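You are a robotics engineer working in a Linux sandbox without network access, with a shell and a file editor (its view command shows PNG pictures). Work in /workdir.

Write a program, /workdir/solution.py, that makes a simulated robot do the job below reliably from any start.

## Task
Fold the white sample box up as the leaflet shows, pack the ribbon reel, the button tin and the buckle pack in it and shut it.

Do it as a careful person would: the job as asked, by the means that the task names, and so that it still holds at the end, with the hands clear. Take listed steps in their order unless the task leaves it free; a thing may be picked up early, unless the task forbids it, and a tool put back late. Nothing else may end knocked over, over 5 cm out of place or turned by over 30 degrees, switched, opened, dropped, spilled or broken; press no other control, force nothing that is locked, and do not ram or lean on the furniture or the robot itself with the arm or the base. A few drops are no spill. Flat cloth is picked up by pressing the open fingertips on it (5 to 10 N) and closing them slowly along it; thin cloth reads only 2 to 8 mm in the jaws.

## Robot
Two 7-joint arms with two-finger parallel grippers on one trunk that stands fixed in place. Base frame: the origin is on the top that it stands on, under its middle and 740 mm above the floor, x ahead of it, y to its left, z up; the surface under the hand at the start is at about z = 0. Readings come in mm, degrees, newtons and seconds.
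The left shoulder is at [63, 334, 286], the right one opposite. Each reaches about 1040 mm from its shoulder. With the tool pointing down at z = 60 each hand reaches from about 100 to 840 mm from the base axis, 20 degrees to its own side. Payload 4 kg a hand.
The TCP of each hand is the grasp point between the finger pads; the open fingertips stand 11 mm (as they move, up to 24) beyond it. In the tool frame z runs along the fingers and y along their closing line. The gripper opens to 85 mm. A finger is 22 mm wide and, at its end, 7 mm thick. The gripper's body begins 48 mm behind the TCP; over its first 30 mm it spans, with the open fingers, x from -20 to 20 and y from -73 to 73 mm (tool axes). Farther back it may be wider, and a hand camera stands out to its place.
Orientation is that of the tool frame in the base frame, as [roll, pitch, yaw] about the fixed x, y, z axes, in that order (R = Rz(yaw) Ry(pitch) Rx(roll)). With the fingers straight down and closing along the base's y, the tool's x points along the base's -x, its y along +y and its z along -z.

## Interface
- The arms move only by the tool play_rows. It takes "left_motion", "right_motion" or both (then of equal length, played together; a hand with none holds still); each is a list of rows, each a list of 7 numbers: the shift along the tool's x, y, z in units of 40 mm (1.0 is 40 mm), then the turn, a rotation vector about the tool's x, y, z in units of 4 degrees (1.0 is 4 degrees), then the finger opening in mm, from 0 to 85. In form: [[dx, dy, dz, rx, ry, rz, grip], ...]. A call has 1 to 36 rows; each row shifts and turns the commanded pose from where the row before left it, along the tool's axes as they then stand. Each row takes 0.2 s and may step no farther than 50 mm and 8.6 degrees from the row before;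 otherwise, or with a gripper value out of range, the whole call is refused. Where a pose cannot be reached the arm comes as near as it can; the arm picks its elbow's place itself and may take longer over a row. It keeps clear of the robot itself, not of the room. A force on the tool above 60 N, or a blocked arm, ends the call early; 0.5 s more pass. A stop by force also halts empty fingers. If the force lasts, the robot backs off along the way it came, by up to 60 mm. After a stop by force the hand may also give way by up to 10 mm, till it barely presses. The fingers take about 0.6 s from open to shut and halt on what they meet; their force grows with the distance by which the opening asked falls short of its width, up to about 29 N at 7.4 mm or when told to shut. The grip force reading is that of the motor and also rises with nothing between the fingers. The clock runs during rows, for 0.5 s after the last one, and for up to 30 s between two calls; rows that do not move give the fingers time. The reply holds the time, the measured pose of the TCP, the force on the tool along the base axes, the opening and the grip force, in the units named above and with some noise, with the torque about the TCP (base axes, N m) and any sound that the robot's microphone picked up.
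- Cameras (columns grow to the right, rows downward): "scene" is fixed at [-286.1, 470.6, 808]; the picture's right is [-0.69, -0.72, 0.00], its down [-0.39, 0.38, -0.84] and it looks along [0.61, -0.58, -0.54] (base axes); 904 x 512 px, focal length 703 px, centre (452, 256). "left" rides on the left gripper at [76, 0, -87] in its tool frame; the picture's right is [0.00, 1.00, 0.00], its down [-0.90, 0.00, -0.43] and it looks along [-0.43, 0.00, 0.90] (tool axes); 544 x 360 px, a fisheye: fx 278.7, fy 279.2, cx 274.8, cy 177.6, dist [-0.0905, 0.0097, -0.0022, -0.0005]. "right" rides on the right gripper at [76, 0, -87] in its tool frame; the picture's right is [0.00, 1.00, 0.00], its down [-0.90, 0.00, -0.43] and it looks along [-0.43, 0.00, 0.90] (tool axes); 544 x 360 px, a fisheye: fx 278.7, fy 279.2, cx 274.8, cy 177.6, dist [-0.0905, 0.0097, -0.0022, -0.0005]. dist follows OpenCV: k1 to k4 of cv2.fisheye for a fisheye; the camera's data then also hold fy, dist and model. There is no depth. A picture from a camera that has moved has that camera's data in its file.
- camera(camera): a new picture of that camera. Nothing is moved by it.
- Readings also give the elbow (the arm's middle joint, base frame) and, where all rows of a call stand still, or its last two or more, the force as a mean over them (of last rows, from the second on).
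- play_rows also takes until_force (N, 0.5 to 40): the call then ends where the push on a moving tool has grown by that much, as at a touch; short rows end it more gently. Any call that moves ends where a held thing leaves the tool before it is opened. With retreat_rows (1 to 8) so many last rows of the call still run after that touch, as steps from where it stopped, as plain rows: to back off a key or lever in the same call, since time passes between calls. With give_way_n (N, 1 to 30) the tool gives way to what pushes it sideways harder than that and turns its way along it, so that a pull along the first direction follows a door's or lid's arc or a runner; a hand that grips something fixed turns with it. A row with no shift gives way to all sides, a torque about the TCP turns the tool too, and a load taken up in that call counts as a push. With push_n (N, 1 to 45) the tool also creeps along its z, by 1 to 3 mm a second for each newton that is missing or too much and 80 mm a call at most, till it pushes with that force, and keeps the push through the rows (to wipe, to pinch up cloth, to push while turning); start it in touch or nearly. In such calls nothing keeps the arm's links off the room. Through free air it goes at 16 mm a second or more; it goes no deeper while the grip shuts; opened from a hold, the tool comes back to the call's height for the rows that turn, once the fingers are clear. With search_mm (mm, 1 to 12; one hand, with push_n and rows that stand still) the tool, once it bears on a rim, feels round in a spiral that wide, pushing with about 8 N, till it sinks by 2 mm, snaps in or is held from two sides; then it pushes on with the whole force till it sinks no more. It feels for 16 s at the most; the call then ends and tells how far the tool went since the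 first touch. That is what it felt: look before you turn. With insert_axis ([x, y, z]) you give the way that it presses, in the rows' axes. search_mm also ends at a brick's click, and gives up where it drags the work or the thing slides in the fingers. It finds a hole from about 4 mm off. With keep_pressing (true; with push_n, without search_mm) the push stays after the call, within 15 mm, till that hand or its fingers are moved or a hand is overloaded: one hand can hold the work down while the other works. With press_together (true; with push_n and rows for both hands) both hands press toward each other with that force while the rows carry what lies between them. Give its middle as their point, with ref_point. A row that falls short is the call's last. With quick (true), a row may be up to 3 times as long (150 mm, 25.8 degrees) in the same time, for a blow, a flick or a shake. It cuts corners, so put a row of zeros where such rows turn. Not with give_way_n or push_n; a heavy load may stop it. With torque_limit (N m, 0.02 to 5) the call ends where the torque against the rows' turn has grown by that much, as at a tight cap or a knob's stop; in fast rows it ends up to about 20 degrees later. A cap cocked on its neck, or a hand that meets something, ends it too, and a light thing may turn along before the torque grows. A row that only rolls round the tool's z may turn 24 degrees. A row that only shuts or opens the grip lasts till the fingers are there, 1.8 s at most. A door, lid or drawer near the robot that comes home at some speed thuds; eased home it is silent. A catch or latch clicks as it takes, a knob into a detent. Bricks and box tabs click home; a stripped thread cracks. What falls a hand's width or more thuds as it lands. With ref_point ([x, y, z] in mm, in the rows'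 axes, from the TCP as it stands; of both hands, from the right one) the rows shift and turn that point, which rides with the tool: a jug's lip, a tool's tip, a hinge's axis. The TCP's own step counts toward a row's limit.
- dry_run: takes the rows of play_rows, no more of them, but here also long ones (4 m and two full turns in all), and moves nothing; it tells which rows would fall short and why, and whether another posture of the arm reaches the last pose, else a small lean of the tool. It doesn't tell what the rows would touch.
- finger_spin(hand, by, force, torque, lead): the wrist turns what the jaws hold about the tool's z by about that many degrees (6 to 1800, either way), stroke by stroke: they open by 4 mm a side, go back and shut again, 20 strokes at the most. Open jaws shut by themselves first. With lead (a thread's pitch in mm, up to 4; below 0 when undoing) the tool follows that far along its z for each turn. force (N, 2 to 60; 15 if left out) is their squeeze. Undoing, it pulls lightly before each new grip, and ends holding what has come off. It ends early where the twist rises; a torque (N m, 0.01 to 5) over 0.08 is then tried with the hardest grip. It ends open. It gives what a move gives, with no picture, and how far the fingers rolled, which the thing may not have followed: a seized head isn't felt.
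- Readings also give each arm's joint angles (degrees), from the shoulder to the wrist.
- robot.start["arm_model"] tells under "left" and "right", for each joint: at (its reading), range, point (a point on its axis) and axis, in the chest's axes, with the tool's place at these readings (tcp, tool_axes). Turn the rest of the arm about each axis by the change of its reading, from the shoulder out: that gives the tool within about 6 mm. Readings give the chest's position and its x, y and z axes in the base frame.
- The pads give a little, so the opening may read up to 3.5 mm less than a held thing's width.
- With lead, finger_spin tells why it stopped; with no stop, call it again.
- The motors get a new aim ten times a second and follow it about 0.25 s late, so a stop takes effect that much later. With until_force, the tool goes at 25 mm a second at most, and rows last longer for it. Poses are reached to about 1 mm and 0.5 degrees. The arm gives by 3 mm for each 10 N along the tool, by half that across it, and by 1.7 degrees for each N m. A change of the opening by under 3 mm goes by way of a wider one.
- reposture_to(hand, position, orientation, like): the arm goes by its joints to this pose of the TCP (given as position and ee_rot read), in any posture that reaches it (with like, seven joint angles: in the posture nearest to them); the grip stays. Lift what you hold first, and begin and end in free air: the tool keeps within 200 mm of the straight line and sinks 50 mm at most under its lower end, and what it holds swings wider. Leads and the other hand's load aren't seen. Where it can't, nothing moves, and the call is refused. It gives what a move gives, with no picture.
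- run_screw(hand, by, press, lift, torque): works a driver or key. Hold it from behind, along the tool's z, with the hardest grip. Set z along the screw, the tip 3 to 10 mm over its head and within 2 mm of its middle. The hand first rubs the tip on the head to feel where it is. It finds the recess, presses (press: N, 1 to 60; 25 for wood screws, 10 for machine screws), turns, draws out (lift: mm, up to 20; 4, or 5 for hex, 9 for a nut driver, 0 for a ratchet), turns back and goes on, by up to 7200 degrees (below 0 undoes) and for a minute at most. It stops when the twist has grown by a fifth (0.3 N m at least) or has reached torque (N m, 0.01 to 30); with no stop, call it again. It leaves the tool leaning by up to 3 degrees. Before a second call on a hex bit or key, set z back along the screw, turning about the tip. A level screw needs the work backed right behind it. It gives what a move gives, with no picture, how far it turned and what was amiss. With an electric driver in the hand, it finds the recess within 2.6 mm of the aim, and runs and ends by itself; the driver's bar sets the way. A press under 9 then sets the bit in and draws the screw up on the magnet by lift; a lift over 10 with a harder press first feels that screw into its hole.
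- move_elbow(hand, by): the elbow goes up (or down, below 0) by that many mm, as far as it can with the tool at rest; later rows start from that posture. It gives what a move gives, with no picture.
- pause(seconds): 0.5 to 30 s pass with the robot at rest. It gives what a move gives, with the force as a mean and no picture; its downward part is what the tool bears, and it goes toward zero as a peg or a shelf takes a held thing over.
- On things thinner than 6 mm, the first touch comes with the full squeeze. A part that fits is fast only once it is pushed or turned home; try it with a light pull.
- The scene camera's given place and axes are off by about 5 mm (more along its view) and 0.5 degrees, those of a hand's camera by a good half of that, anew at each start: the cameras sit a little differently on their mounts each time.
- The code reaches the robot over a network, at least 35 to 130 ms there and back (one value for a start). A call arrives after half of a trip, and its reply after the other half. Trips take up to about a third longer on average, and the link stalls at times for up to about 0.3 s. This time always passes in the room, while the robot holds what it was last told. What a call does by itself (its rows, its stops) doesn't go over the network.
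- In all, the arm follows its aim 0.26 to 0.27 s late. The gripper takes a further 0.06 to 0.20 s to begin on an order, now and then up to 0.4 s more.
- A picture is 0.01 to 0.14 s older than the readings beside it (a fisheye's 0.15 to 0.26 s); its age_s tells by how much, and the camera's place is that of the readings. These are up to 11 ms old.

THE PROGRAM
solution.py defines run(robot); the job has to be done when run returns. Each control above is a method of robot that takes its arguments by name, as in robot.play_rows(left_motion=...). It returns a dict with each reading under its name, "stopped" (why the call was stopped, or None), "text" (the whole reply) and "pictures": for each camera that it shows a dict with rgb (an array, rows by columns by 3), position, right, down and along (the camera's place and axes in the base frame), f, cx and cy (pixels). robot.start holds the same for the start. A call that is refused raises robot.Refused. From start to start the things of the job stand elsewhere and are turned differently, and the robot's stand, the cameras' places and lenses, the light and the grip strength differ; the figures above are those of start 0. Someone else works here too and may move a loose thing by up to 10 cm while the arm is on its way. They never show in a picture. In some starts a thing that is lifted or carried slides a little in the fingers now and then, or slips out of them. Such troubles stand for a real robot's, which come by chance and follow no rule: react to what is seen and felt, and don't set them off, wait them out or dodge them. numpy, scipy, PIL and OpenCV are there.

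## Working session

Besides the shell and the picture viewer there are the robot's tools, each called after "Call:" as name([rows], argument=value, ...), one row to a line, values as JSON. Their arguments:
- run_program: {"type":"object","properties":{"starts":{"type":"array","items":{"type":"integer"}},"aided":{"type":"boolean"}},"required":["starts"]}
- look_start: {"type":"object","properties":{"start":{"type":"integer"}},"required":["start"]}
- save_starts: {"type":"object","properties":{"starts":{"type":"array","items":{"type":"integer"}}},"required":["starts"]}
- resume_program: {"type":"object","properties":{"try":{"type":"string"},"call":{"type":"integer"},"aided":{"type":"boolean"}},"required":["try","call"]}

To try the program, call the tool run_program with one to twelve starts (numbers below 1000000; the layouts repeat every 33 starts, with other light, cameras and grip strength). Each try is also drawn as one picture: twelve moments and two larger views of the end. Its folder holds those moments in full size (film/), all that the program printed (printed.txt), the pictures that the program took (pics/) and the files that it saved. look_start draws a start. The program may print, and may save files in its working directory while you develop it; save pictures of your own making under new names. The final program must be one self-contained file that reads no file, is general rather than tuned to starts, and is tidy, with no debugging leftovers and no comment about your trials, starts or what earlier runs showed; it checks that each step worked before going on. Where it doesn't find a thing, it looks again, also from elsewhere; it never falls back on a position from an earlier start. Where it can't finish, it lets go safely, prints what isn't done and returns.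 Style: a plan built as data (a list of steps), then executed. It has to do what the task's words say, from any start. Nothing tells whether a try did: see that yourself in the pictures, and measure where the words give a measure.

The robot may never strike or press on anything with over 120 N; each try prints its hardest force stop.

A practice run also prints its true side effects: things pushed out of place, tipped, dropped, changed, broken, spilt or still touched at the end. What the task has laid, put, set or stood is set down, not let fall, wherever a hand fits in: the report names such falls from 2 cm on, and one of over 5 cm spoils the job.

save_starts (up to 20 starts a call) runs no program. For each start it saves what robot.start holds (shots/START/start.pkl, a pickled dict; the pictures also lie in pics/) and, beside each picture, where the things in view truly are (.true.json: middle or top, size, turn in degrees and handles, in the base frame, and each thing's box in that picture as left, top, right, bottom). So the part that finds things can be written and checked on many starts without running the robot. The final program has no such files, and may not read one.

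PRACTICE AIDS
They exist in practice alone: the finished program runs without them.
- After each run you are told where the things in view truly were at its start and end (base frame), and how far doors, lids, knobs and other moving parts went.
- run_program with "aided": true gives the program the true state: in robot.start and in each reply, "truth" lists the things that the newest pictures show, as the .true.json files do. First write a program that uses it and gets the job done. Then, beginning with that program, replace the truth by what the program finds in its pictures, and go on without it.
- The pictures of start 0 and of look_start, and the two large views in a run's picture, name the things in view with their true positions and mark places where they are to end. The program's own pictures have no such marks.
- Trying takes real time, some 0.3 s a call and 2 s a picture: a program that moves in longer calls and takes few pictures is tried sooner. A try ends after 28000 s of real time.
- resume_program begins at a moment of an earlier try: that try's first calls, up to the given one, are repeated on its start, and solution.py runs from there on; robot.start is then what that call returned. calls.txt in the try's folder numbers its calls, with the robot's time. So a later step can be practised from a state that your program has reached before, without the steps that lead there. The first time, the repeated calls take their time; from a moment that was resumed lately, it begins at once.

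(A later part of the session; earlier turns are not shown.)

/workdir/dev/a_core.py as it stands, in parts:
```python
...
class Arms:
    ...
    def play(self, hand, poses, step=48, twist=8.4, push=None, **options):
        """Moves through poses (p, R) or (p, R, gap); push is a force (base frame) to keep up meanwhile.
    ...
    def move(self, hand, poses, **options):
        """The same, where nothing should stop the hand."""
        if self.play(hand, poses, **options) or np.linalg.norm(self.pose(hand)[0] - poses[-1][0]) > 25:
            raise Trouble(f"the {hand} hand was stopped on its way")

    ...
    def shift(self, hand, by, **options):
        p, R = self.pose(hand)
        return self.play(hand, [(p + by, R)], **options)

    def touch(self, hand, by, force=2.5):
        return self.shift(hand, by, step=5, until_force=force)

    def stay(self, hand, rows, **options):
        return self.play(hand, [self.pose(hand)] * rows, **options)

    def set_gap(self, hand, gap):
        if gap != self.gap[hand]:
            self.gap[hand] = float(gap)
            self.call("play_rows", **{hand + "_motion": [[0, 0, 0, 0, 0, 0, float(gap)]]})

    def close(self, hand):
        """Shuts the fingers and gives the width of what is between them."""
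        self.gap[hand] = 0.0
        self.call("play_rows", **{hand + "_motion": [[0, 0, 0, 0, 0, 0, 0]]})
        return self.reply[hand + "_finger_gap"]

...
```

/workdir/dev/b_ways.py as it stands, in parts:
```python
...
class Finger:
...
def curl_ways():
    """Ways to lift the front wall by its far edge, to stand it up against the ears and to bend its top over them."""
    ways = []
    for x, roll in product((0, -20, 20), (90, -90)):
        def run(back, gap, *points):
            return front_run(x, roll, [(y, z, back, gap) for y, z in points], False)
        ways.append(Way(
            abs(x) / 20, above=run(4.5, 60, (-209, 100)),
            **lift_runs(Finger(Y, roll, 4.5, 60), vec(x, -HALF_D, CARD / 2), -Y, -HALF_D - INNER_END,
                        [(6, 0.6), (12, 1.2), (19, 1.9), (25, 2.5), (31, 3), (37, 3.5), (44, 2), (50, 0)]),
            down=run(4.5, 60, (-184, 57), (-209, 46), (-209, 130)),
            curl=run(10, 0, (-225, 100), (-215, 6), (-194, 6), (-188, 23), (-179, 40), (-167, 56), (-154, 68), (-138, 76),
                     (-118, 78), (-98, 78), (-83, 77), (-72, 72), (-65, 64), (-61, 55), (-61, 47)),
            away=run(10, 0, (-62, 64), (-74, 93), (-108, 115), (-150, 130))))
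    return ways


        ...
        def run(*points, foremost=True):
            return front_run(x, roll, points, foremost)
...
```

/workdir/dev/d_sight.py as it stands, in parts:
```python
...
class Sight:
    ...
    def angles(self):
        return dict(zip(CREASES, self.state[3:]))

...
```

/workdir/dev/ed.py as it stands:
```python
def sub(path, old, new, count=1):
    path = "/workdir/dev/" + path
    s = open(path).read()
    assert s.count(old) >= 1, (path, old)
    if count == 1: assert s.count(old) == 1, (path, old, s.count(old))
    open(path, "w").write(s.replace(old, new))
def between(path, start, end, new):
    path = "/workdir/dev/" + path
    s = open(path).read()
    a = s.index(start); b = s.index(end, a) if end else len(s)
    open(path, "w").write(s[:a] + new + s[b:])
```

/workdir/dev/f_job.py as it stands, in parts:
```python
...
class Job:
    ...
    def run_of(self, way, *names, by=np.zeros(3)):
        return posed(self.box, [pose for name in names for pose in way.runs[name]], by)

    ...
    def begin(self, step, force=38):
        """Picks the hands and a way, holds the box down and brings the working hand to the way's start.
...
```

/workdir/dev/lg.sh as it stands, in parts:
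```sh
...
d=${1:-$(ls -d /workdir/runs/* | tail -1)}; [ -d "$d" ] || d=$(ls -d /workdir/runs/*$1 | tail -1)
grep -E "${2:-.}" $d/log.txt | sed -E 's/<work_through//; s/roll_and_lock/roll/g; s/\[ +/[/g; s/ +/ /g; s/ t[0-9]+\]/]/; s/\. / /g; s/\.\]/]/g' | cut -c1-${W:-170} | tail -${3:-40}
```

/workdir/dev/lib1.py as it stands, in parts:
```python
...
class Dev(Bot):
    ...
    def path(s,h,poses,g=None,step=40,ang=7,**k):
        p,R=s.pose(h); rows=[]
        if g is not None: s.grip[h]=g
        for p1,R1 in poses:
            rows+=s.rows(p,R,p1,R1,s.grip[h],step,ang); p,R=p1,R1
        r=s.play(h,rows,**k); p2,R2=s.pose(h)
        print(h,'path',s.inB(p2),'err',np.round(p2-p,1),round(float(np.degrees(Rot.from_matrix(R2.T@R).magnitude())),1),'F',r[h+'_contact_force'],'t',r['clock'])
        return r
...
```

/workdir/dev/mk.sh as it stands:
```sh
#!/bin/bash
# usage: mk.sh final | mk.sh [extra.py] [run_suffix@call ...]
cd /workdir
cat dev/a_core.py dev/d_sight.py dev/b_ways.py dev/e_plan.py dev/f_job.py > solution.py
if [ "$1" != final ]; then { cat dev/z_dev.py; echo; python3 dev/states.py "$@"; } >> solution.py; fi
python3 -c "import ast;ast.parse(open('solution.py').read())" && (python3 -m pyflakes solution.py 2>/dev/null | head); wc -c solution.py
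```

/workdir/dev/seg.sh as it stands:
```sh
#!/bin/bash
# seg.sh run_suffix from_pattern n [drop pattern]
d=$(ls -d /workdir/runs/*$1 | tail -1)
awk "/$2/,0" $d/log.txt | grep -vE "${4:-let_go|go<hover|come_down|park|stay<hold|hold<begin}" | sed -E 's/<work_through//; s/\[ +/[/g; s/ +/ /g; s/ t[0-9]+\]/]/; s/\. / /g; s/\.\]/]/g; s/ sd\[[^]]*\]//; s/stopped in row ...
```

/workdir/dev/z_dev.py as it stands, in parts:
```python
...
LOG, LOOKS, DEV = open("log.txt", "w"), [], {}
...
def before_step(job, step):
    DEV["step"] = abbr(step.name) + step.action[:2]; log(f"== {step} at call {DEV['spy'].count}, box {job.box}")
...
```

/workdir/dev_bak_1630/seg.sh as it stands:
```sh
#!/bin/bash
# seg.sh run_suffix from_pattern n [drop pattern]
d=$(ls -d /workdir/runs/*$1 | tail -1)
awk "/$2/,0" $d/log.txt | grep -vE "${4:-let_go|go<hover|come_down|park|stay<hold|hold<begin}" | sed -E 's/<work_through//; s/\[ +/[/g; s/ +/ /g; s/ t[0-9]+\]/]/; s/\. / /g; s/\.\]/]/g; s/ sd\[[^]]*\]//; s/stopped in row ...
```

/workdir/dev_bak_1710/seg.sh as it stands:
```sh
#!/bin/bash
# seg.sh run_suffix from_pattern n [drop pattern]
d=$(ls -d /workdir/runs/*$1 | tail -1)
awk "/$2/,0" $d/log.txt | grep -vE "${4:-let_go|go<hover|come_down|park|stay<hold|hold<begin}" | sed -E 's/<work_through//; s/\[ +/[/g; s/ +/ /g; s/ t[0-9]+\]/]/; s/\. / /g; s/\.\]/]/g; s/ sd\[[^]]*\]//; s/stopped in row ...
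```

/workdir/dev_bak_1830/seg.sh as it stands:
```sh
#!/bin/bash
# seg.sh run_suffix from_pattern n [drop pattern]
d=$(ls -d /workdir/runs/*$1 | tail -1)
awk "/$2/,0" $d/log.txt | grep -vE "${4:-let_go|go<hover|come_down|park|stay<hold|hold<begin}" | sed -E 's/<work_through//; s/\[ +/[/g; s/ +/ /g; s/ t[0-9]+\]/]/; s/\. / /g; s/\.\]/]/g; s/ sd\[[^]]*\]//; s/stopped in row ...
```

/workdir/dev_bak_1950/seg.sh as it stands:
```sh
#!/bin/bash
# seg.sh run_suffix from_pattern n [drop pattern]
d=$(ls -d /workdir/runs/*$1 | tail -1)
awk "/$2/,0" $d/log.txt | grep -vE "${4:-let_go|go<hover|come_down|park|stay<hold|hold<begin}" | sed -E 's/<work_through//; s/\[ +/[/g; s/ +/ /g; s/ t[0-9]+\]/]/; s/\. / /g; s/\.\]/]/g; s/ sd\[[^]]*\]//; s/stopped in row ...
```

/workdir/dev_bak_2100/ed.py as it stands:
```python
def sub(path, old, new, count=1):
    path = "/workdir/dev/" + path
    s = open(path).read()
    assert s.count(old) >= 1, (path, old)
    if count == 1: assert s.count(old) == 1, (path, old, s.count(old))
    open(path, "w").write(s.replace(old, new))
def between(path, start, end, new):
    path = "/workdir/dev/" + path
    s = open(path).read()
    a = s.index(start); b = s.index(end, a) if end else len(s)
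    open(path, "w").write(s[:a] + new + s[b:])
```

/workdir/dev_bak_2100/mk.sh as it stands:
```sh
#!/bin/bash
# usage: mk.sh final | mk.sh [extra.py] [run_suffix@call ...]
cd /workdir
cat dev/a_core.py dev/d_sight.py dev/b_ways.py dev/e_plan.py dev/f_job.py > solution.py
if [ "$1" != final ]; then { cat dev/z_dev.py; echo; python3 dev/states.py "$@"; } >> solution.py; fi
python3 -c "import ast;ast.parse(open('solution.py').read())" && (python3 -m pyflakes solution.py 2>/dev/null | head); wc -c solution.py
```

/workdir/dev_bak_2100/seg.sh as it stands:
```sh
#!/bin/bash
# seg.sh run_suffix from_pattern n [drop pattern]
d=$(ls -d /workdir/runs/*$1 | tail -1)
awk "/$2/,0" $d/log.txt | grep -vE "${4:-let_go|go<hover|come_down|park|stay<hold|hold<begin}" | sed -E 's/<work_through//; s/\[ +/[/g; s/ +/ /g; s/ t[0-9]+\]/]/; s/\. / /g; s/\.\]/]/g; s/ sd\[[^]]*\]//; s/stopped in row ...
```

```bash
cd /workdir; for r in 082_start48 082_start57 085_start87 086_start83; do echo $r; W=150 dev/seg.sh $r "== lock" 7 'let_go|go<hover|stay<hold|hold<begin|reach<|<reach|raise_el|park|release|search|likeliest|come_down|travel|fit@|lift_edge|begin|==|set_gap|move<lock'; done; echo; for d in runs/08[2-6]_start*; do awk '/== lock/{s=1;n++} /== fold: (flap|left wing|right wing)/{s=0} s&&/HEARD/{split($3,a,"<"); printf "%s(%d) ", a[1], gsub(/click/,"")} END{printf "n%d; ", n}' $d/log.txt; done
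```

```text
082_start48
 [239] lock R[0.4 -73.5 45.7] F[-0.2 -1.7 -0.3] g37 H39 STOP row 13 (right hand): the held thing left the tool | rfe=89 front=87 top=76 inner=62 rs=88
 [240] lock R[-0.4 -71.2 27.9] F[0.6 -4.3 3.8] g37 H40 | top=86 inner=60
 [241] lock R[-0.4 -83.8 26.9] F[-1.8 2.8 2.6] g10 H39 | front=90 top=71 inner=110
 [242] close<lock R[-0.4 -83.8 26.9] F[-1.2 1.8 2.9] g10 H40 | 
 [244] lock R[0.1 -84.4 74.8] F[-0.2 -0.1 0.4] g30 H40 | 
 [246] touch<lock R[-0.2 -79.5 79.5] F[0.3 -0.1 -0.3] g0 H40 touch | top=77 inner=102
 [247] stay<lock R[-0.4 -77.5 76.7] F[0.4 -4 17.7] g0 H39 HEARD click, click | top=86 inner=93
082_start57
 [282] lock R[-0.2 -71.6 37 ] F[-1 0.7 -1.5] g36 E21/82 H39 STOP row 13 (right hand): the held thing left the tool | lfe=91 front=90 top=97 ls=90 inne
 [283] lock R[0.6 -70.9 28 ] F[-0.7 0 4 ] g36 E21/83 H38 | inner=49
 [284] lock R[0.5 -84.2 26.9] F[-0.7 2.8 3 ] g10 E21/85 H39 | top=70 inner=110
 [285] close<lock R[0.5 -84.2 26.9] F[0.1 3 3.4] g10 E21/84 H39 | 
 [287] lock R[1.5 -87 72.3] F[0 0 0.5] g30 E21/87 H38 | 
 [289] touch<lock R[-0.6 -79.6 78.8] F[-0.5 0.4 -0.3] g0 E21/87 H39 HEARD click, click touch | top=81 inner=98
 [290] stay<lock R[-0.6 -77.8 76.5] F[0.4 -4.5 18.6] g0 E21/89 H39 | top=94 inner=85
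085_start87
 [230] lock L[-0.7 -71.3 27.6] F[0 2.6 2.5] g37 H39 | rs=90 rfe=90 lfe=90 ls=90 front=88 top=97 inner=51
 [231] lock L[-0.8 -83.3 27.6] F[0.6 11.5 0.3] g10 H39 | top=72 inner=108
 [232] close<lock L[-0.8 -83.4 27.6] F[0.8 10.9 0.4] g10 H40 | 
 [234] lock L[-0.2 -89.4 77.3] F[0 0.5 0.4] g30 H38 | 
 [236] touch<lock L[0.8 -77.8 78.5] F[-0.3 0.3 0.9] g0 H39 HEARD click, click touch | top=81 inner=98
 [237] stay<lock L[0.9 -76.3 75.6] F[-0.2 -4.2 17.9] g0 H38 | front=90 top=93 inner=86
 [238] lock L[-0.2 -77.2 81.9] F[-0.1 -0.3 -0.5] g0 H39 | 
086_start83
 [316] lock R[-2.3 -70.9 25 ] F[0.3 2.7 3.3] g37 H36 | rs=90 rfe=90 ls=90 front=90 top=97 lfe=90 inner=49
 [317] lock R[-1.5 -84.8 27.1] F[-0.7 4.3 5.7] g10 H37 | top=71 inner=109
 [318] close<lock R[-1.6 -84.8 27.1] F[-1.8 4.8 5.2] g10 H37 | 
 [320] lock R[1 -88 76] F[-0.1 0.8 -0.6] g30 E12/65 H37 | 
 [322] touch<lock R[0.1 -78.2 78.9] F[-0.1 -0.5 0.5] g0 E12/67 H38 HEARD click, click touch | top=82 inner=98
 [323] stay<lock R[1 -73.5 71.8] F[-2.1 2.4 15.8] g0 E12/67 H36 | top=92 inner=87
 [324] lock R[1.1 -78.4 81.9] F[0.2 -0.1 -0.2] g0 E12/67 H37 | 

touch(2) n1; touch(2) n1; touch(2) n1; stay(2) n1; touch(2) n1; touch(2) n2; touch(2) n1; touch(2) n1; n0; touch(2) n1; touch(2) n2; touch(2) n1; touch(2) n1; touch(2) n1; touch(2) n1; touch(2) n1; touch(2) n1; touch(2) n1; touch(2) n1; touch(2) n1; touch(2) n1; touch(2) n1; touch(2) n1; touch(2) n1; n0; touch(2) n1; touch(2) n1; n0; touch(2) n1; touch(2) n1; touch(2) n1; n6; touch(2) n1; touch(2) n1; touch(2) n1; touch(2) n1; touch(2) n2; touch(2) n1; touch(2) n1; touch(2) n1; touch(2) n1; touch(2) n1; touch(2) n1; touch(2) n1; touch(2) n1; touch(2) n1; n6; touch(2) n1; touch(2) n2; 
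```

```bash
cd /workdir && sed -n '/^class Arms/,$p' dev/a_core.py
```

```text
class Arms:
    """The robot's controls, in terms of poses in the base frame."""

    def __init__(self, robot):
        self.robot = robot
        self.reply = robot.start
        self.gap = {hand: 85.0 for hand in HANDS}
        self.carried, self.clicks = None, 0
        self.random = np.random.default_rng(0)

    def call(self, control, **arguments):
        self.reply = getattr(self.robot, control)(**arguments)
        self.clicks += str(self.reply.get("heard")).count("click")

    def pose(self, hand):
        return (vec(*self.reply[hand + "_position"]),
                Rotation.from_euler("xyz", self.reply[hand + "_ee_rot"], degrees=True).as_matrix())

    def force(self, hand):
        return vec(*self.reply[hand + "_contact_force"])

    def tip_height(self, hand):
        p, R = self.pose(hand)
        return p[2] - lowest_tip(R, self.gap[hand])

    def chart(self, hand):
        return to_chart(hand, *(part[None] for part in self.pose(hand)))[0]

    def centres(self, hand):
        p, R = self.pose(hand)
        return arm_centres(hand, hand_centres(p[None], R[None], self.gap[hand]), vec(*self.reply[hand + "_elbow"])[None])

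    def rows(self, hand, poses, step, twist):
        """The rows that lead through the poses, each with the pose that it ends at."""
        p, R = self.pose(hand)
        rows = []
        for p1, R1, *gap in poses:
            self.gap[hand] = float(gap[0]) if gap else self.gap[hand]
            rotvec = Rotation.from_matrix(R.T @ R1).as_rotvec(degrees=True)
            n = int(np.ceil(max(np.linalg.norm(p1 - p) / step, np.linalg.norm(rotvec) / twist, 1)))
            shift = (p1 - p) / n
            for _ in range(n):
                row = [*(R.T @ shift / 40).tolist(), *(rotvec / n / 4).tolist(), self.gap[hand]]
                p, R = p + shift, R @ turn(rotvec / n)
                rows.append((row, (p, R, self.gap[hand])))
        return rows

    def play(self, hand, poses, step=48, twist=8.4, push=None, **options):
        """Moves through poses (p, R) or (p, R, gap); push is a force (base frame) to keep up meanwhile.
        Returns whether a stop ended the move.  Card that slides off an empty hand doesn't stop it."""
        while poses:
            if push is not None:
                options.update(push_n=float(np.linalg.norm(push)), insert_axis=unit(push @ self.pose(hand)[1]).tolist())
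            rows, ends = zip(*self.rows(hand, poses, step, twist))
            self.call("play_rows", **{hand + "_motion": list(rows[:36])}, **options)
            stop, done = self.reply["stopped"], 36
            if stop:
                if "left the tool" not in stop or self.carried:
                    return True
                done = max(1, int(re.search(r"row (\d+)", stop)[1]) - 1)
            poses = ends[done:]
        return False

    def move(self, hand, poses, **options):
        """The same, where nothing should stop the hand."""
        if self.play(hand, poses, **options) or np.linalg.norm(self.pose(hand)[0] - poses[-1][0]) > 25:
            raise Trouble(f"the {hand} hand was stopped on its way")

    def can_follow(self, hand, poses):
        """Asks the robot, with nothing moving, whether the hand gets to all these poses."""
        gap = self.gap[hand]
        rows = [row for row, _ in self.rows(hand, poses[::-1 - len(poses) // 36][::-1], 1000, 180)]
        self.gap[hand] = gap
        text = self.robot.dry_run(**{hand + "_motion": rows})["text"]
        return all(float(by) < 3 for by in re.findall(r"short by ([\d.]+) mm", text))

    def reach(self, hand, p, R, within=0.8):
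        """Goes straight to a pose and takes out the error that a long move leaves."""
        for _ in range(3):
            if np.linalg.norm(self.pose(hand)[0] - p) < within and angle_between(self.pose(hand)[1], R) < 1:
                return
            self.move(hand, [(p, R)])
        if np.linalg.norm(self.pose(hand)[0] - p) > within + 3:
            raise Trouble(f"the {hand} hand does not reach its pose")

    def raise_elbow(self, hand):
        """Brings the elbow back to where the plans take it to be."""
        highest = posture(hand, *(part[None] for part in self.pose(hand)))[1][0]
        if np.linalg.norm(highest - self.reply[hand + "_elbow"]) > 60:
            self.call("move_elbow", hand=hand, by=400)

    def rise(self, hand, radius, height):
        """Takes a hand high up and its arm into the posture that the plans take it to have."""
        here, side = self.chart(hand), 1 if hand == "right" else -1
        self.play(hand, self.thin_out(hand, [here, np.r_[here[:2], max(here[2], 690), here[3:]]]))
        last_joint = np.clip(self.reply[hand + "_joint angles"][-1], -120, 120)
        goal = vec(here[0], radius, height, 0, 0, side * last_joint)
        (p,), (R,) = from_chart(hand, goal[None])
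        try:
            self.call("reposture_to", hand=hand, position=p.tolist(),
                      orientation=Rotation.from_matrix(R).as_euler("xyz", degrees=True).tolist(),
                      like=vec(side * here[0], 10, 0, 70, 0, 100, last_joint).tolist())
        except self.robot.Refused:
            self.play(hand, self.thin_out(hand, [self.chart(hand), goal]))
            self.raise_elbow(hand)

    def turned_over(self, hand):
        """Whether the arm has got into the posture in which its first joint points away from the hand."""
        first = self.reply[hand + "_joint angles"][0] * (1 if hand == "right" else -1)
        return abs(first - self.chart(hand)[0]) > 85

    def travel(self, hand, route):
        """Follows a route in stretches, as the elbow lags on a long one.  Returns whether it got to the end."""
        for start in range(0, len(route), 12):
            stretch = route[start:start + 12]
            if self.play(hand, stretch) or np.linalg.norm(self.pose(hand)[0] - stretch[-1][0]) > 25:
                return False
            self.raise_elbow(hand)
        return True

    def shift(self, hand, by, **options):
        p, R = self.pose(hand)
        return self.play(hand, [(p + by, R)], **options)

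    def touch(self, hand, by, force=2.5):
        return self.shift(hand, by, step=5, until_force=force)

    def stay(self, hand, rows, **options):
        return self.play(hand, [self.pose(hand)] * rows, **options)

    def set_gap(self, hand, gap):
        if gap != self.gap[hand]:
            self.gap[hand] = float(gap)
            self.call("play_rows", **{hand + "_motion": [[0, 0, 0, 0, 0, 0, float(gap)]]})

    def close(self, hand):
        """Shuts the fingers and gives the width of what is between them."""
        self.gap[hand] = 0.0
        self.call("play_rows", **{hand + "_motion": [[0, 0, 0, 0, 0, 0, 0]]})
        return self.reply[hand + "_finger_gap"]

    def pause(self, hand, seconds):
        """Gives the mean force on a hand meanwhile."""
        self.call("pause", seconds=seconds)
        return vec(*self.reply[hand + "_mean force"])

    def picture(self, camera):
        return self.robot.camera(camera=camera)["pictures"][camera]

    def balls(self):
        """Balls (x, y, z, radius) that cover the whole robot."""
        return np.vstack([FIXED_BALLS, *(np.c_[self.centres(hand)[0], ARM_RADII] for hand in HANDS)])

    def route(self, hand, p, R, gap, room, card, margin=22, behind=0):
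        """Poses that lead the hand to (p, R), clear of the room, the card and the other arm; or None.
        The elbow gets no farther behind the shoulder than told, since there the arm may turn over into another posture."""
        others, tree = self.centres(other(hand)), cKDTree(card)
        widest = max(gap, self.gap[hand])

        def clearance(C):
            P, Rs = from_chart(hand, C)
            joints, elbow, _ = posture(hand, P, Rs)
            hands = [hand_centres(P, Rs, g) for g in {gap, widest}]
            arm = arm_centres(hand, hands[0], elbow)
            ahead = ((elbow - SHOULDER[hand]) * heading(C[:, 0])).sum(1) + margin + behind - 12
            return np.min([joints + margin, ahead, room.clearance(arm), ball_gap(arm, ARM_RADII, others, ARM_RADII) - 5]
                          + [(np.minimum(tree.query(h)[0], h[..., 2]) - HAND_RADII).min(1) for h in hands], 0)

        here = self.pose(hand)
        ends = to_chart(hand, np.array([here[0], p]), np.array([here[1], R])) * CHART_SCALE
        at_ends = np.minimum(clearance(ends / CHART_SCALE), margin) - 3

        def advance(a, b):
            C = along(a, b, 16)
            blocked = clearance(C / CHART_SCALE) < np.minimum((at_ends + 0.15 * cdist(C, ends)).min(1), margin)
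            return C[max(blocked.argmax() - 2, 0)] if blocked.any() else b

        def sample():
            kind = self.random.integers(3)
            if kind == 2:
                return ends[self.random.integers(2)] + self.random.normal(size=6) * 90 + 100 * np.eye(6)[2]
            return self.random.uniform(*(OPEN_AIR, TUCKED_IN)[kind]) * CHART_SCALE

        for rise in (0, 40, 90, 160, 250, 330):
            lifted = ends.copy()
            lifted[:, 2] = np.maximum(ends[:, 2], ends[:, 2].min() + rise)
            path = [ends[0], *lifted, ends[1]] if rise else list(ends)
            if all(advance(a, b) is b for a, b in zip(path, path[1:])):
                break
        else:
            path = connect(*ends, advance, sample) if at_ends[1] > -15 else None
        return path and self.thin_out(hand, np.array(path) / CHART_SCALE)

    @staticmethod
    def thin_out(hand, path):
        """Poses along a path of the chart, each as far from the last as one row goes."""
        poses = []
        for a, b in zip(path, path[1:]):
            P, R = from_chart(hand, along(a * CHART_SCALE, b * CHART_SCALE, 4) / CHART_SCALE)
            last = 0
            for i in range(1, len(P)):
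                if i == len(P) - 1 or np.linalg.norm(P[i + 1] - P[last]) > 47 or angle_between(R[last], R[i + 1]) > 8.2:
                    poses.append((P[i], R[i]))
                    last = i
        return poses
```

```bash
cd /workdir && python3 - <<'EOF'
import sys; sys.path.insert(0,'/workdir/dev')
from ed import *
sub('b_ways.py', '''(-154, 68), (-138, 76),
                     (-118, 78), (-98, 78), (-83, 77), (-72, 72), (-65, 64), (-61, 55), (-61, 47)),
            away=run(10, 0, (-62, 64),''', '''(-154, 68), (-138, 73),
                     (-118, 74), (-100, 73), (-86, 72), (-77, 68), (-71, 62), (-67, 55), (-67, 48)),
            away=run(10, 0, (-67, 62),''')
EOF
cat > dev/u_drag.py <<'EOF'
DEV["until"] = lambda job, todo: todo[0].stage > 4 or todo[0].troubles > 0
def lock(self, step):
    before_step(self, step)
    arms = self.arms
    hand, way = self.begin(step)
    state = "standing" if self.angles["front"] > 80 else "sprung" if self.angles["inner"] else "curled"
    stopped = arms.play(hand, self.run_of(way, state, "down"), until_force=28)
    arms.play(hand, self.run_of(way, "pinch"), step=4); arms.close(hand)
    for _ in range(2):
        arms.set_gap(hand, 18)
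        arms.shift(hand, 12 * Z)
        arms.close(hand)
        for _ in range(4):
            arms.touch(hand, -4 * Z, 40)
        if arms.clicks > 1: break
    arms.set_gap(hand, 30)
    arms.shift(hand, 50 * Z)
    for pose in self.run_of(way, "top")[:1]:
        arms.move(hand, [pose] * 3)
        arms.touch(hand, -15 * Z, 3)
        arms.stay(hand, 8, push=-22 * Z)
        arms.shift(hand, 20 * Z)
    raise SystemExit
Job.lock = lock
EOF
dev/mk.sh dev/u_drag.py 086_start95@233 086_start98@224
```

```text
349320 solution.py
```

Call:
resume_program(try="086_start95", call=233, aided=true)

```text
start 95: the program ran to its end; ended at 415 s after 43 calls; force stops 0; side effects: trim box is still touched; trim box inner is still touched; picture: runs/089_start95/film.png
truly, at the start (base frame, mm): white sample box middle [521.0, -331.0, 2.0], turned 11.0 degrees; ribbon reel middle [684.0, -570.0, 19.0], turned -46.0 degrees; white sample box inside top [520.0, -329.0, 3.0], turned 11.0 degrees; button tin middle [745.0, -511.0, 18.0], turned -46.0 degrees; buckle pack middle [815.0, -442.0, 18.0], turned -46.0 degrees; sample box leaflet middle [279.0, -523.0, 133.0], turned 118.0 degrees; white sample box left front ear middle [423.0, -465.0, 2.0], turned to -0.0 degrees (shut 90.0, open 0.0); white sample box inner wall middle [553.0, -497.0, 2.0], turned to -0.0 degrees (shut 90.0, open 0.0); white sample box wall top middle [548.0, -469.0, 2.0], turned to -0.0 degrees (shut 90.0, open 0.0); white sample box lid middle [479.0, -116.0, 2.0], turned to -0.0 degrees (shut 90.0, open 0.0); white sample box lid flap middle [459.0, -15.0, 2.0], turned to 0.0 degrees (shut 90.0, open 0.0); white sample box front wall middle [542.0, -441.0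, 2.0], turned to -0.0 degrees (shut 90.0, open 0.0); white sample box left lid wing middle [368.0, -134.0, 2.0], turned to 0.0 degrees (shut 90.0, open 0.0); teal t-shirt middle [549.0, -871.0, 36.0]; white sample box right lid wing middle [588.0, -91.0, 2.0], turned to 0.0 degrees (shut 90.0, open 0.0); white sample box back wall middle [499.0, -221.0, 2.0], turned to -0.0 degrees (shut 90.0, open 0.0)
truly, at the end (base frame, mm): white sample box middle [415.0, -177.0, 1.0], turned -152.0 degrees; ribbon reel middle [684.0, -570.0, 19.0], turned -46.0 degrees; white sample box inside top [416.0, -178.0, 3.0], turned -152.0 degrees; button tin middle [745.0, -511.0, 18.0], turned -46.0 degrees; buckle pack middle [815.0, -442.0, 18.0], turned -46.0 degrees; white sample box inner wall middle [373.0, -98.0, 55.0], turned to 78.9 degrees (shut 90.0, open 0.0); white sample box wall top middle [361.0, -76.0, 47.0], turned to 36.2 degrees (shut 90.0, open 0.0); white sample box back wall middle [469.0, -276.0, 2.0], turned to 0.4 degrees (shut 90.0, open 0.0); white sample box front wall middle [368.0, -88.0, 23.0], turned to 55.9 degrees (shut 90.0, open 0.0); white sample box left back ear middle [515.0, -219.0, 27.0], turned to 88.2 degrees (shut 90.0, open 0.0); white sample box right back ear middle [394.0, -285.0, 29.0], turned to 86.2 degrees (shut 90.0, open 0.0); white sample box left front ear middle [435.0, -71.0, 27.0], turned to 87.7 degrees (shut 90.0, open 0.0); white sample box right front ear middle [314.0, -134.0, 29.0], turned to 84.8 degrees (shut 90.0, open 0.0); white sample box left side middle [500.0, -131.0, 27.0], turned to 90.0 degrees (shut 90.0, open 0.0); white sample box right side middle [329.0, -223.0, 27.0], turned to 85.8 degrees (shut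 90.0, open 0.0); white sample box lid middle [519.0, -370.0, 2.0], turned to -0.5 degrees (shut 90.0, open 0.0)
truly, parts that move: white sample box left front ear turns from 90 (shut) to 0 (open) degrees: -0 at the start, -0 to 99 on the way, 87.7 at the end; white sample box inner wall turns from 90 (shut) to 0 (open) degrees: -0 at the start, -1.6 to 122.3 on the way, 78.9 at the end; white sample box wall top turns from 90 (shut) to 0 (open) degrees: -0 at the start, -0 to 60.2 on the way, 36.2 at the end; white sample box lid turns from 90 (shut) to 0 (open) degrees: -0 at the start, -0.6 to -0 on the way, -0.5 at the end; white sample box lid flap turns from 90 (shut) to 0 (open) degrees: 0 at the start, 0 to 0 on the way, 0 at the end; white sample box front wall turns from 90 (shut) to 0 (open) degrees: -0 at the start, -0 to 91.2 on the way, 55.9 at the end; white sample box left lid wing turns from 90 (shut) to 0 (open) degrees: 0 at the start, 0 to 0 on the way, 0 at the end; white sample box right lid wing turns from 90 (shut) to 0 (open) degrees: 0 at the start, 0 to 0 on the way, 0 at the end
calls 276 t415 cpu7 slides 0 maxerr 1.2 short 0
```

```bash
cd /workdir && D='let_go|go<hover|stay<hold|hold<begin|reach<|<reach|raise_el|park|release|search|likeliest|come_down|travel|fit@|lift_edge'; W=190 dev/seg.sh 089_start95 "== lock" 70 "$D"
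```

```text
== lock: front at call 233, box [416.8 -178.5 -151.7]
 DRY every row is in reach
 [252] move<begin L[-0.8 -178.4 129.9] F[-0.3 -0.1 -0.2] g50 H37 | 
 [253] lock L[1.1 -69.5 27.2] F[-0.8 6.2 -3.3] g37 H37 STOP row 13 (left hand): the held thing left the tool | lfe=89 inner=100 top=43 front=88 rfe=89
 [254] lock L[1 -71.5 25.3] F[1 5.4 -1.4] g37 H37 | inner=103
 [255] lock L[0.2 -79.6 26.3] F[0.1 13.5 0.2] g25 H37 | inner=115 top=46 ls=86 rs=86 box[415 -177 -152]
 [256] close<lock L[0.2 -86.2 27 ] F[0.6 6.6 0 ] g10 H37 | inner=122 top=56 front=91
 [257] set_gap<lock L[0.3 -86 27.9] F[-0.2 2.3 0.7] g19 H38 | inner=120 top=52
 [258] lock L[-0.1 -86.3 38.1] F[1.6 4.8 -3.3] g19 H38 | top=49
 [259] close<lock L[-0.2 -86.5 38 ] F[0.6 5.5 -0.8] g9 H37 | inner=122 top=57
 [260] touch<lock L[-0.2 -86.5 37.9] F[1.1 3.5 4.1] g9 H37 | 
 [261] touch<lock L[-0.2 -86.5 37.8] F[-0.4 2.2 10.2] g10 H37 | inner=120 top=59
 [262] touch<lock L[-0.2 -86.5 37.7] F[2.6 -1.5 18.7] g10 H37 | 
 [263] touch<lock L[-0.2 -86.3 37.6] F[0.6 -6.5 27.8] g10 H37 | 
 [264] set_gap<lock L[-0.1 -85.1 38.1] F[-0.1 2 0.4] g19 H37 | inner=117 top=53
 [265] lock L[-0.3 -86.1 36.2] F[0.4 2.7 2.6] g19 H37 | 
 [266] close<lock L[-0.4 -86 35.2] F[1 4.7 0.6] g9 H38 | inner=122 top=57
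 [267] touch<lock L[-0.4 -86 35 ] F[0.7 5.1 6.8] g10 H38 | 
 [268] touch<lock L[-0.4 -86 34.9] F[0.9 0.6 15 ] g10 H37 | inner=120 top=59 ls=88
 [269] touch<lock L[-0.4 -86 34.8] F[1 -2.5 24.4] g10 H36 | 
 [270] touch<lock L[-0.4 -86 34.7] F[1.5 -4.1 28 ] g10 H38 | 
 [271] set_gap<lock L[-0.6 -85.6 35.1] F[-0 1.7 0.8] g30 H36 | inner=112 top=52
 [272] lock L[-0.7 -88.2 70.3] F[0.6 1.9 2 ] g31 H37 | inner=88 top=38 front=82
 [273] move<lock L[-0.6 -79.5 87.5] F[-0.2 -0.3 0.8] g0 H38 | lfe=86 inner=74 top=34 front=57 rfe=85
 [274] touch<lock L[-0.1 -79.2 82.8] F[0.1 -1 1.1] g0 H37 touch | inner=79 top=36 front=56
 [275] stay<lock L[-0.3 -75.5 76.8] F[0.8 -2.2 16.4] g0 H37 | lfe=88 inner=85 front=59 ls=90 rfe=88 rs=90
 [276] lock L[-0.1 -78 82.9] F[-0.2 -0.8 0.2] g0 H37 | inner=79 front=56 rfe=85 rs=86
```

```bash
cd /workdir && f(){ grep -B$3 -A$4 -m1 -E "$2" runs/$1/log.txt | sed -E 's/<work_through//; s/\[ +/[/g; s/ +/ /g; s/ t[0-9]+\]/]/; s/\. / /g; s/\.\]/]/g; s/ sd\[[^]]*\]//' | cut -c1-190; echo; }; f 086_start83 'does not reach' 9 1; f 086_start96 "get round" 8 2;  f 086_start83 'has not stayed' 14 0; grep -E "ERR" runs/086_start81/log.txt runs/086_start98/log.txt | awk -F'ERR' '{split($2,a,/[][ ]+/); if (a[2]^2+a[3]^2>30) print}' | sed -E 's/\[ +/[/g; s/ +/ /g; s/ sd\[[^]]*\]//' | cut -c1-170
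```

```text
 [524] pick_up<pack R[-232.8 -620.9 105.1] F[0.4 -1.2 -0.6] g42 E62/42 | 
 [525] travel<go R[102.4 -252.7 118 ] F[-0.1 0 -0.4] g42 E62/12 | 
 [526] travel<go R[-2.9 36 133.3] F[-0.2 0.4 -0.7] g42 E62/3 | 
 [527] move<reach R[1.5 40.8 129 ] F[-0.5 -0.3 -1 ] g42 E62/5 | 
 fit@530 share 0.73 n251 moved[0.8 0.3 0 ] ERR[-0.2 -3.4 -0.1] 
 [531] move<set_down R[-1.3 40.5 98.8] F[0.3 0.5 -0.5] g42 E62/8 | 
 [532] move<reach R[-1.9 38.2 53.8] F[-0 1 7.8] g42 E62/4 | 
 [533] move<reach R[0.6 43.4 52.1] F[-1.1 3.8 7.8] g42 E62/8 | 
 [534] move<reach R[0.7 37.2 45.6] F[0.6 -0.9 0.1] g42 E62/5 | box[323 11 9]
!! pack: Trouble the right hand does not reach its pose
 [535] travel<go R[79.7 -390 136.2] F[-0.3 -0.2 -0.2] g42 E62/22 | 

 [465] travel<park R[459.2 -346 301 ] F[0 -0.2 0.5] g0 E25/69 | 
 [466] raise_elbow<travel E25/41 | 
 [467] travel<go L[141.1 263.4 171.9] F[-0.2 0.7 0.5] g76 | 
 [468] travel<go L[232.4 184.9 132.7] F[1.1 0.5 0.7] g76 | 
 find ribbon reel@469 [237 -209 0] score 0.87 true [234.0, -208.0, 19.0] yaw 88.0 tilt 0
 [470] move<pick_up L[225.8 190.4 100.3] F[0.1 0.1 1.1] g76 E65/41 | 
 [471] move<reach L[227.3 189.3 58.5] F[-0.2 -0.2 0.1] g76 E64/41 | 
 [472] pick_up<pack L[226.3 190.5 41.9] F[0.5 0.1 2.4] g77 E64/41 touch | 
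!! pack: Trouble the fingers don't get round the ribbon reel
 [473] release<start_afresh L[228.1 189.1 109.5] F[-0.8 -0.2 -0.1] g76 E64/41 | 
 [474] release<start_afresh R[458.5 -346.4 301.6] F[-0.2 0.2 -0 ] g0 E64/41 | 

 [100] lift_edge<fold R[-112.4 -41.5 23.3] F[-7 0.3 9.8] g61 H38 | 
 [101] lift_edge<fold R[-107.6 -41.6 23.8] F[-2.4 -0.5 5.1] g61 H38 | 
 [102] lift_edge<fold R[-102.5 -41.3 23.8] F[-2.9 -0.1 6.3] g60 H38 | 
 [103] lift_edge<fold R[-96.5 -40.5 24.3] F[-0.9 0.9 1.8] g60 H37 | 
 [104] lift_edge<fold R[-92.1 -39.9 24.2] F[-1.2 -0.2 2.5] g60 H37 | 
 [105] move<lift_edge R[-71.1 -40 63.8] F[0.4 -0.3 -0.5] g60 H37 | 
 [106] pause<fold R[-71.2 -40.1 63.6] F[-0.1 -0 -0.2] g60 H37 | 
 [107] move<fold R[-108.8 -42.1 75.1] F[-0.8 0.6 -0.4] g60 H37 | 
 [108] move<fold R[-128 -40.3 24.5] F[-0.4 -0.4 0 ] g60 H38 | 
 [109] move<fold R[-44.2 -39.3 39.7] F[0.6 -0.6 0 ] g36 H37 | 
 [110] move<fold R[-45.3 -40.5 42 ] F[0 0.1 0.6] g36 H37 | 
 [111] pause<resisted R[-45.2 -40.3 42 ] F[-0 -0 -0.1] g36 H38 | 
 [112] move<let_set R[-91.9 -37.5 96.6] F[-0.6 0.6 -0.7] g36 H38 | 
 favours -0.97
!! fold: Trouble the left side has not stayed where it should

runs/086_start81/log.txt: fit@483 share 0.47 n244 moved[0.2 -1.9 1.1] ERR[2.9 8.4 -0. ] 
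runs/086_start81/log.txt: fit@483 share 0.44 n245 moved[-0.4 -2.1 1.2] ERR[3.1 8.3 -0. ] 
runs/086_start98/log.txt: fit@484 share 0.56 n223 moved[4.9 1.7 0.5] ERR[-16.2 12.1 -0. ] 
```

```bash
cd /workdir && python3 - <<'EOF'
import sys; sys.path.insert(0,'/workdir/dev')
from ed import *
sub('b_ways.py', '''    """Ways to lift the front wall by its far edge, to stand it up against the ears and to bend its top over them."""''',
'''    """Ways to lift the front wall by its far edge, to stand it up against the ears and to bend its top over them.
    The finger bears close to the top crease, so that this one gives before the inner one does."""''')
EOF
dev/mk.sh
```

```text
114006 solution.py
```

Call:
run_program(starts=[99,100,101,102,108,109,113,116,121,128,130,131], aided=true)

```text
start 99: the program ran to its end; ended at 841 s after 573 calls; force stops 0; side effects: none; picture: runs/090_start99/film.png
truly, at the start (base frame, mm): white sample box middle [462.0, -267.0, 2.0], turned 12.0 degrees; ribbon reel middle [793.0, -621.0, 19.0], turned 44.0 degrees; white sample box inside top [461.0, -265.0, 3.0], turned 12.0 degrees; button tin middle [735.0, -559.0, 18.0], turned 44.0 degrees; buckle pack middle [667.0, -488.0, 18.0], turned 44.0 degrees; sample box leaflet middle [281.0, -534.0, 133.0], turned 152.0 degrees; white sample box left front ear middle [366.0, -402.0, 2.0], turned to -0.0 degrees (shut 90.0, open 0.0); white sample box inner wall middle [497.0, -433.0, 2.0], turned to -0.0 degrees (shut 90.0, open 0.0); white sample box wall top middle [491.0, -405.0, 2.0], turned to -0.0 degrees (shut 90.0, open 0.0); white sample box front wall middle [485.0, -377.0, 2.0], turned to -0.0 degrees (shut 90.0, open 0.0); white sample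 box lid middle [416.0, -52.0, 2.0], turned to -0.0 degrees (shut 90.0, open 0.0); white sample box left side middle [342.0, -292.0, 2.0], turned to 0.0 degrees (shut 90.0, open 0.0); white sample box back wall middle [438.0, -157.0, 2.0], turned to -0.0 degrees (shut 90.0, open 0.0); white sample box right lid wing middle [525.0, -26.0, 2.0], turned to 0.0 degrees (shut 90.0, open 0.0); white sample box right back ear middle [558.0, -132.0, 2.0], turned to 0.0 degrees (shut 90.0, open 0.0); white sample box lid flap middle [395.0, 48.0, 2.0], turned to 0.0 degrees (shut 90.0, open 0.0)
truly, at the end (base frame, mm): white sample box wall top middle [543.0, -221.0, 53.0], turned to 89.5 degrees (shut 90.0, open 0.0); white sample box front wall middle [546.0, -222.0, 27.0], turned to 89.4 degrees (shut 90.0, open 0.0); white sample box inner wall middle [540.0, -218.0, 28.0], turned to 89.7 degrees (shut 90.0, open 0.0); white sample box lid flap middle [536.0, -215.0, 25.0], turned to 85.1 degrees (shut 90.0, open 0.0); white sample box lid middle [471.0, -166.0, 49.0], turned to 94.6 degrees (shut 90.0, open 0.0); white sample box right lid wing middle [526.0, -96.0, 29.0], turned to 98.7 degrees (shut 90.0, open 0.0); white sample box right side middle [534.0, -93.0, 27.0], turned to 90.4 degrees (shut 90.0, open 0.0); white sample box left side middle [418.0, -248.0, 27.0], turned to 90.4 degrees (shut 90.0, open 0.0); white sample box back wall middle [406.0, -118.0, 27.0], turned to 87.7 degrees (shut 90.0, open 0.0)
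truly, parts that move: white sample box left front ear turns from 90 (shut) to 0 (open) degrees: -0 at the start, -73.7 to 146.6 on the way, 89.6 at the end; white sample box inner wall turns from 90 (shut) to 0 (open) degrees: -0 at the start, -1.6 to 109.1 on the way, 89.7 at the end; white sample box wall top turns from 90 (shut) to 0 (open) degrees: -0 at the start, -0 to 97.7 on the way, 89.5 at the end; white sample box front wall turns from 90 (shut) to 0 (open) degrees: -0 at the start, -0.1 to 91.5 on the way, 89.4 at the end; white sample box lid turns from 90 (shut) to 0 (open) degrees: -0 at the start, -1.6 to 94.6 on the way, 94.6 at the end; white sample box left side turns from 90 (shut) to 0 (open) degrees: 0 at the start, 0 to 159.5 on the way, 90.4 at the end; white sample box back wall turns from 90 (shut) to 0 (open) degrees: -0 at the start, -0.2 to 90.6 on the way, 87.7 at the end; white sample box right lid wing turns from 90 (shut) to 0 (open) degrees: 0 at the start, 0 to 169.8 on the way, 98.7 at the end
The box is folded, packed and shut.
calls 573 t841 cpu150 slides 1 maxerr 2.4 short 0; 483:bppa:the buckle pack is not in the fingers

start 100: the program ran to its end; ended at 876 s after 587 calls; force stops 0; side effects: none; picture: runs/090_start100/film.png
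truly, at the start (base frame, mm): white sample box middle [501.0, -284.0, 2.0], turned 76.0 degrees; ribbon reel middle [707.0, -631.0, 19.0], turned -23.0 degrees; white sample box inside top [499.0, -284.0, 3.0], turned 76.0 degrees; button tin middle [740.0, -553.0, 18.0], turned -23.0 degrees; buckle pack middle [779.0, -462.0, 18.0], turned -23.0 degrees; sample box leaflet middle [270.0, -575.0, 133.0], turned 139.0 degrees; white sample box left side middle [471.0, -403.0, 2.0], turned to 0.0 degrees (shut 90.0, open 0.0); white sample box left back ear middle [363.0, -376.0, 2.0], turned to 0.0 degrees (shut 90.0, open 0.0); white sample box right lid wing middle [312.0, -122.0, 2.0], turned to 0.0 degrees (shut 90.0, open 0.0); white sample box right back ear middle [422.0, -139.0, 2.0], turned to 0.0 degrees (shut 90.0, open 0.0); white sample box left front ear middle [581.0, -430.0, 2.0], turned to -0.0 degrees (shut 90.0, open 0.0); white sample box back wall middle [392.0, -257.0, 2.0], turned to -0.0 degrees (shut 90.0, open 0.0); white sample box left lid wing middle [258.0, -339.0, 2.0], turned to 0.0 degrees (shut 90.0, open 0.0); white sample box right side middle [530.0, -166.0, 2.0], turned to 0.0 degrees (shut 90.0, open 0.0); white sample box front wall middle [610.0, -311.0, 2.0], turned to -0.0 degrees (shut 90.0, open 0.0); white sample box lid middle [288.0, -232.0, 2.0], turned to 0.0 degrees (shut 90.0, open 0.0)
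truly, at the end (base frame, mm): white sample box wall top middle [402.0, -134.0, 52.0], turned to 93.0 degrees (shut 90.0, open 0.0); white sample box back wall middle [476.0, -288.0, 27.0], turned to 87.7 degrees (shut 90.0, open 0.0); white sample box front wall middle [401.0, -131.0, 27.0], turned to 89.5 degrees (shut 90.0, open 0.0); white sample box inner wall middle [404.0, -137.0, 27.0], turned to 86.2 degrees (shut 90.0, open 0.0); white sample box lid flap middle [406.0, -141.0, 25.0], turned to 85.1 degrees (shut 90.0, open 0.0); white sample box left side middle [525.0, -167.0, 27.0], turned to 90.1 degrees (shut 90.0, open 0.0); white sample box left lid wing middle [521.0, -174.0, 29.0], turned to 97.0 degrees (shut 90.0, open 0.0); white sample box lid middle [441.0, -215.0, 49.0], turned to 94.6 degrees (shut 90.0, open 0.0); white sample box right side middle [351.0, -251.0, 27.0], turned to 90.1 degrees (shut 90.0, open 0.0); sample box leaflet middle [270.0, -575.0, 133.0], turned 139.0 degrees; trimmings board middle [744.0, -543.0, 5.0], turned -23.0 degrees
truly, parts that move: white sample box left side turns from 90 (shut) to 0 (open) degrees: 0 at the start, 0 to 158.7 on the way, 90.1 at the end; white sample box left back ear turns from 90 (shut) to 0 (open) degrees: 0 at the start, -71 to 155 on the way, 89.5 at the end; white sample box right lid wing turns from 90 (shut) to 0 (open) degrees: 0 at the start, 0 to 169.8 on the way, 99.1 at the end; white sample box right back ear turns from 90 (shut) to 0 (open) degrees: 0 at the start, -73.1 to 153.5 on the way, 89.5 at the end; white sample box left front ear turns from 90 (shut) to 0 (open) degrees: -0 at the start, -71 to 144.1 on the way, 89.6 at the end; white sample box back wall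 turns from 90 (shut) to 0 (open) degrees: -0 at the start, -0.2 to 90.5 on the way, 87.7 at the end; white sample box left lid wing turns from 90 (shut) to 0 (open) degrees: 0 at the start, 0 to 167.1 on the way, 97 at the end; white sample box right side turns from 90 (shut) to 0 (open) degrees: 0 at the start, 0 to 159.3 on the way, 90.1 at the end
The box is folded, packed and shut.
calls 587 t876 cpu140 slides 1 maxerr 2.4 short 0; 307:rwfo:the right wing has not stayed where it s; 385:rwfo:the right wing has not stayed where it s

start 101: the program ran to its end; ended at 844 s after 575 calls; force stops 0; side effects: none; picture: runs/090_start101/film.png
truly, at the start (base frame, mm): white sample box middle [184.0, 99.0, 2.0], turned -10.0 degrees; ribbon reel middle [252.0, -173.0, 19.0], turned 81.0 degrees; white sample box inside top [184.0, 101.0, 3.0], turned -10.0 degrees; button tin middle [168.0, -160.0, 18.0], turned 81.0 degrees; buckle pack middle [72.0, -145.0, 18.0], turned 81.0 degrees; white sample box right side middle [305.0, 78.0, 2.0], turned to 0.0 degrees (shut 90.0, open 0.0); white sample box right back ear middle [324.0, 189.0, 2.0], turned to 0.0 degrees (shut 90.0, open 0.0); white sample box right front ear middle [285.0, -32.0, 2.0], turned to -0.0 degrees (shut 90.0, open 0.0); white sample box right lid wing middle [333.0, 299.0, 2.0], turned to 0.0 degrees (shut 90.0, open 0.0); white sample box back wall middle [203.0, 210.0, 2.0], turned to -0.0 degrees (shut 90.0, open 0.0); white sample box front wall middle [165.0, -11.0, 2.0], turned to -0.0 degrees (shut 90.0, open 0.0); white sample box lid middle [222.0, 315.0, 2.0], turned to 0.0 degrees (shut 90.0, open 0.0); white sample box wall top middle [160.0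, -40.0, 2.0], turned to -0.0 degrees (shut 90.0, open 0.0); white sample box inner wall middle [155.0, -68.0, 2.0], turned to -0.0 degrees (shut 90.0, open 0.0); white sample box lid flap middle [239.0, 416.0, 2.0], turned to 0.0 degrees (shut 90.0, open 0.0)
truly, at the end (base frame, mm): white sample box middle [221.0, 75.0, 2.0], turned -15.0 degrees; white sample box inside top [221.0, 77.0, 3.0], turned -15.0 degrees; white sample box wall top middle [199.0, -6.0, 52.0], turned to 93.4 degrees (shut 90.0, open 0.0); white sample box front wall middle [199.0, -9.0, 27.0], turned to 89.5 degrees (shut 90.0, open 0.0); white sample box inner wall middle [200.0, -2.0, 27.0], turned to 85.8 degrees (shut 90.0, open 0.0); white sample box lid flap middle [202.0, 2.0, 25.0], turned to 85.1 degrees (shut 90.0, open 0.0); white sample box lid middle [223.0, 82.0, 49.0], turned to 94.6 degrees (shut 90.0, open 0.0); trimmings board middle [159.0, -158.0, 5.0], turned 81.0 degrees; white sample box right side middle [314.0, 50.0, 27.0], turned to 89.9 degrees (shut 90.0, open 0.0); white sample box right lid wing middle [309.0, 56.0, 29.0], turned to 97.2 degrees (shut 90.0, open 0.0); white sample box left side middle [128.0, 100.0, 27.0], turned to 90.0 degrees (shut 90.0, open 0.0); white sample box back wall middle [243.0, 160.0, 27.0], turned to 87.7 degrees (shut 90.0, open 0.0)
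truly, parts that move: white sample box right side turns from 90 (shut) to 0 (open) degrees: 0 at the start, 0 to 159.9 on the way, 89.9 at the end; white sample box right back ear turns from 90 (shut) to 0 (open) degrees: 0 at the start, -75.1 to 153.6 on the way, 89.5 at the end; white sample box right front ear turns from 90 (shut) to 0 (open) degrees: -0 at the start, -75.1 to 147.1 on the way, 89.6 at the end; white sample box right lid wing turns from 90 (shut) to 0 (open) degrees: 0 at the start, 0 to 167.6 on the way, 97.2 at the end; white sample box back wall turns from 90 (shut) to 0 (open) degrees: -0 at the start, -0.3 to 90.5 on the way, 87.7 at the end; white sample box front wall turns from 90 (shut) to 0 (open) degrees: -0 at the start, -0.1 to 90.8 on the way, 89.5 at the end; white sample box lid turns from 90 (shut) to 0 (open) degrees: 0 at the start, -1.4 to 94.6 on the way, 94.6 at the end; white sample box wall top turns from 90 (shut) to 0 (open) degrees: -0 at the start, -0 to 96.8 on the way, 93.4 at the end
The box is folded, packed and shut.
calls 575 t844 cpu90 slides 3 maxerr 3.5 short 0

start 102: the program ran to its end; ended at 804 s after 548 calls; force stops 0; side effects: none; picture: runs/090_start102/film.png
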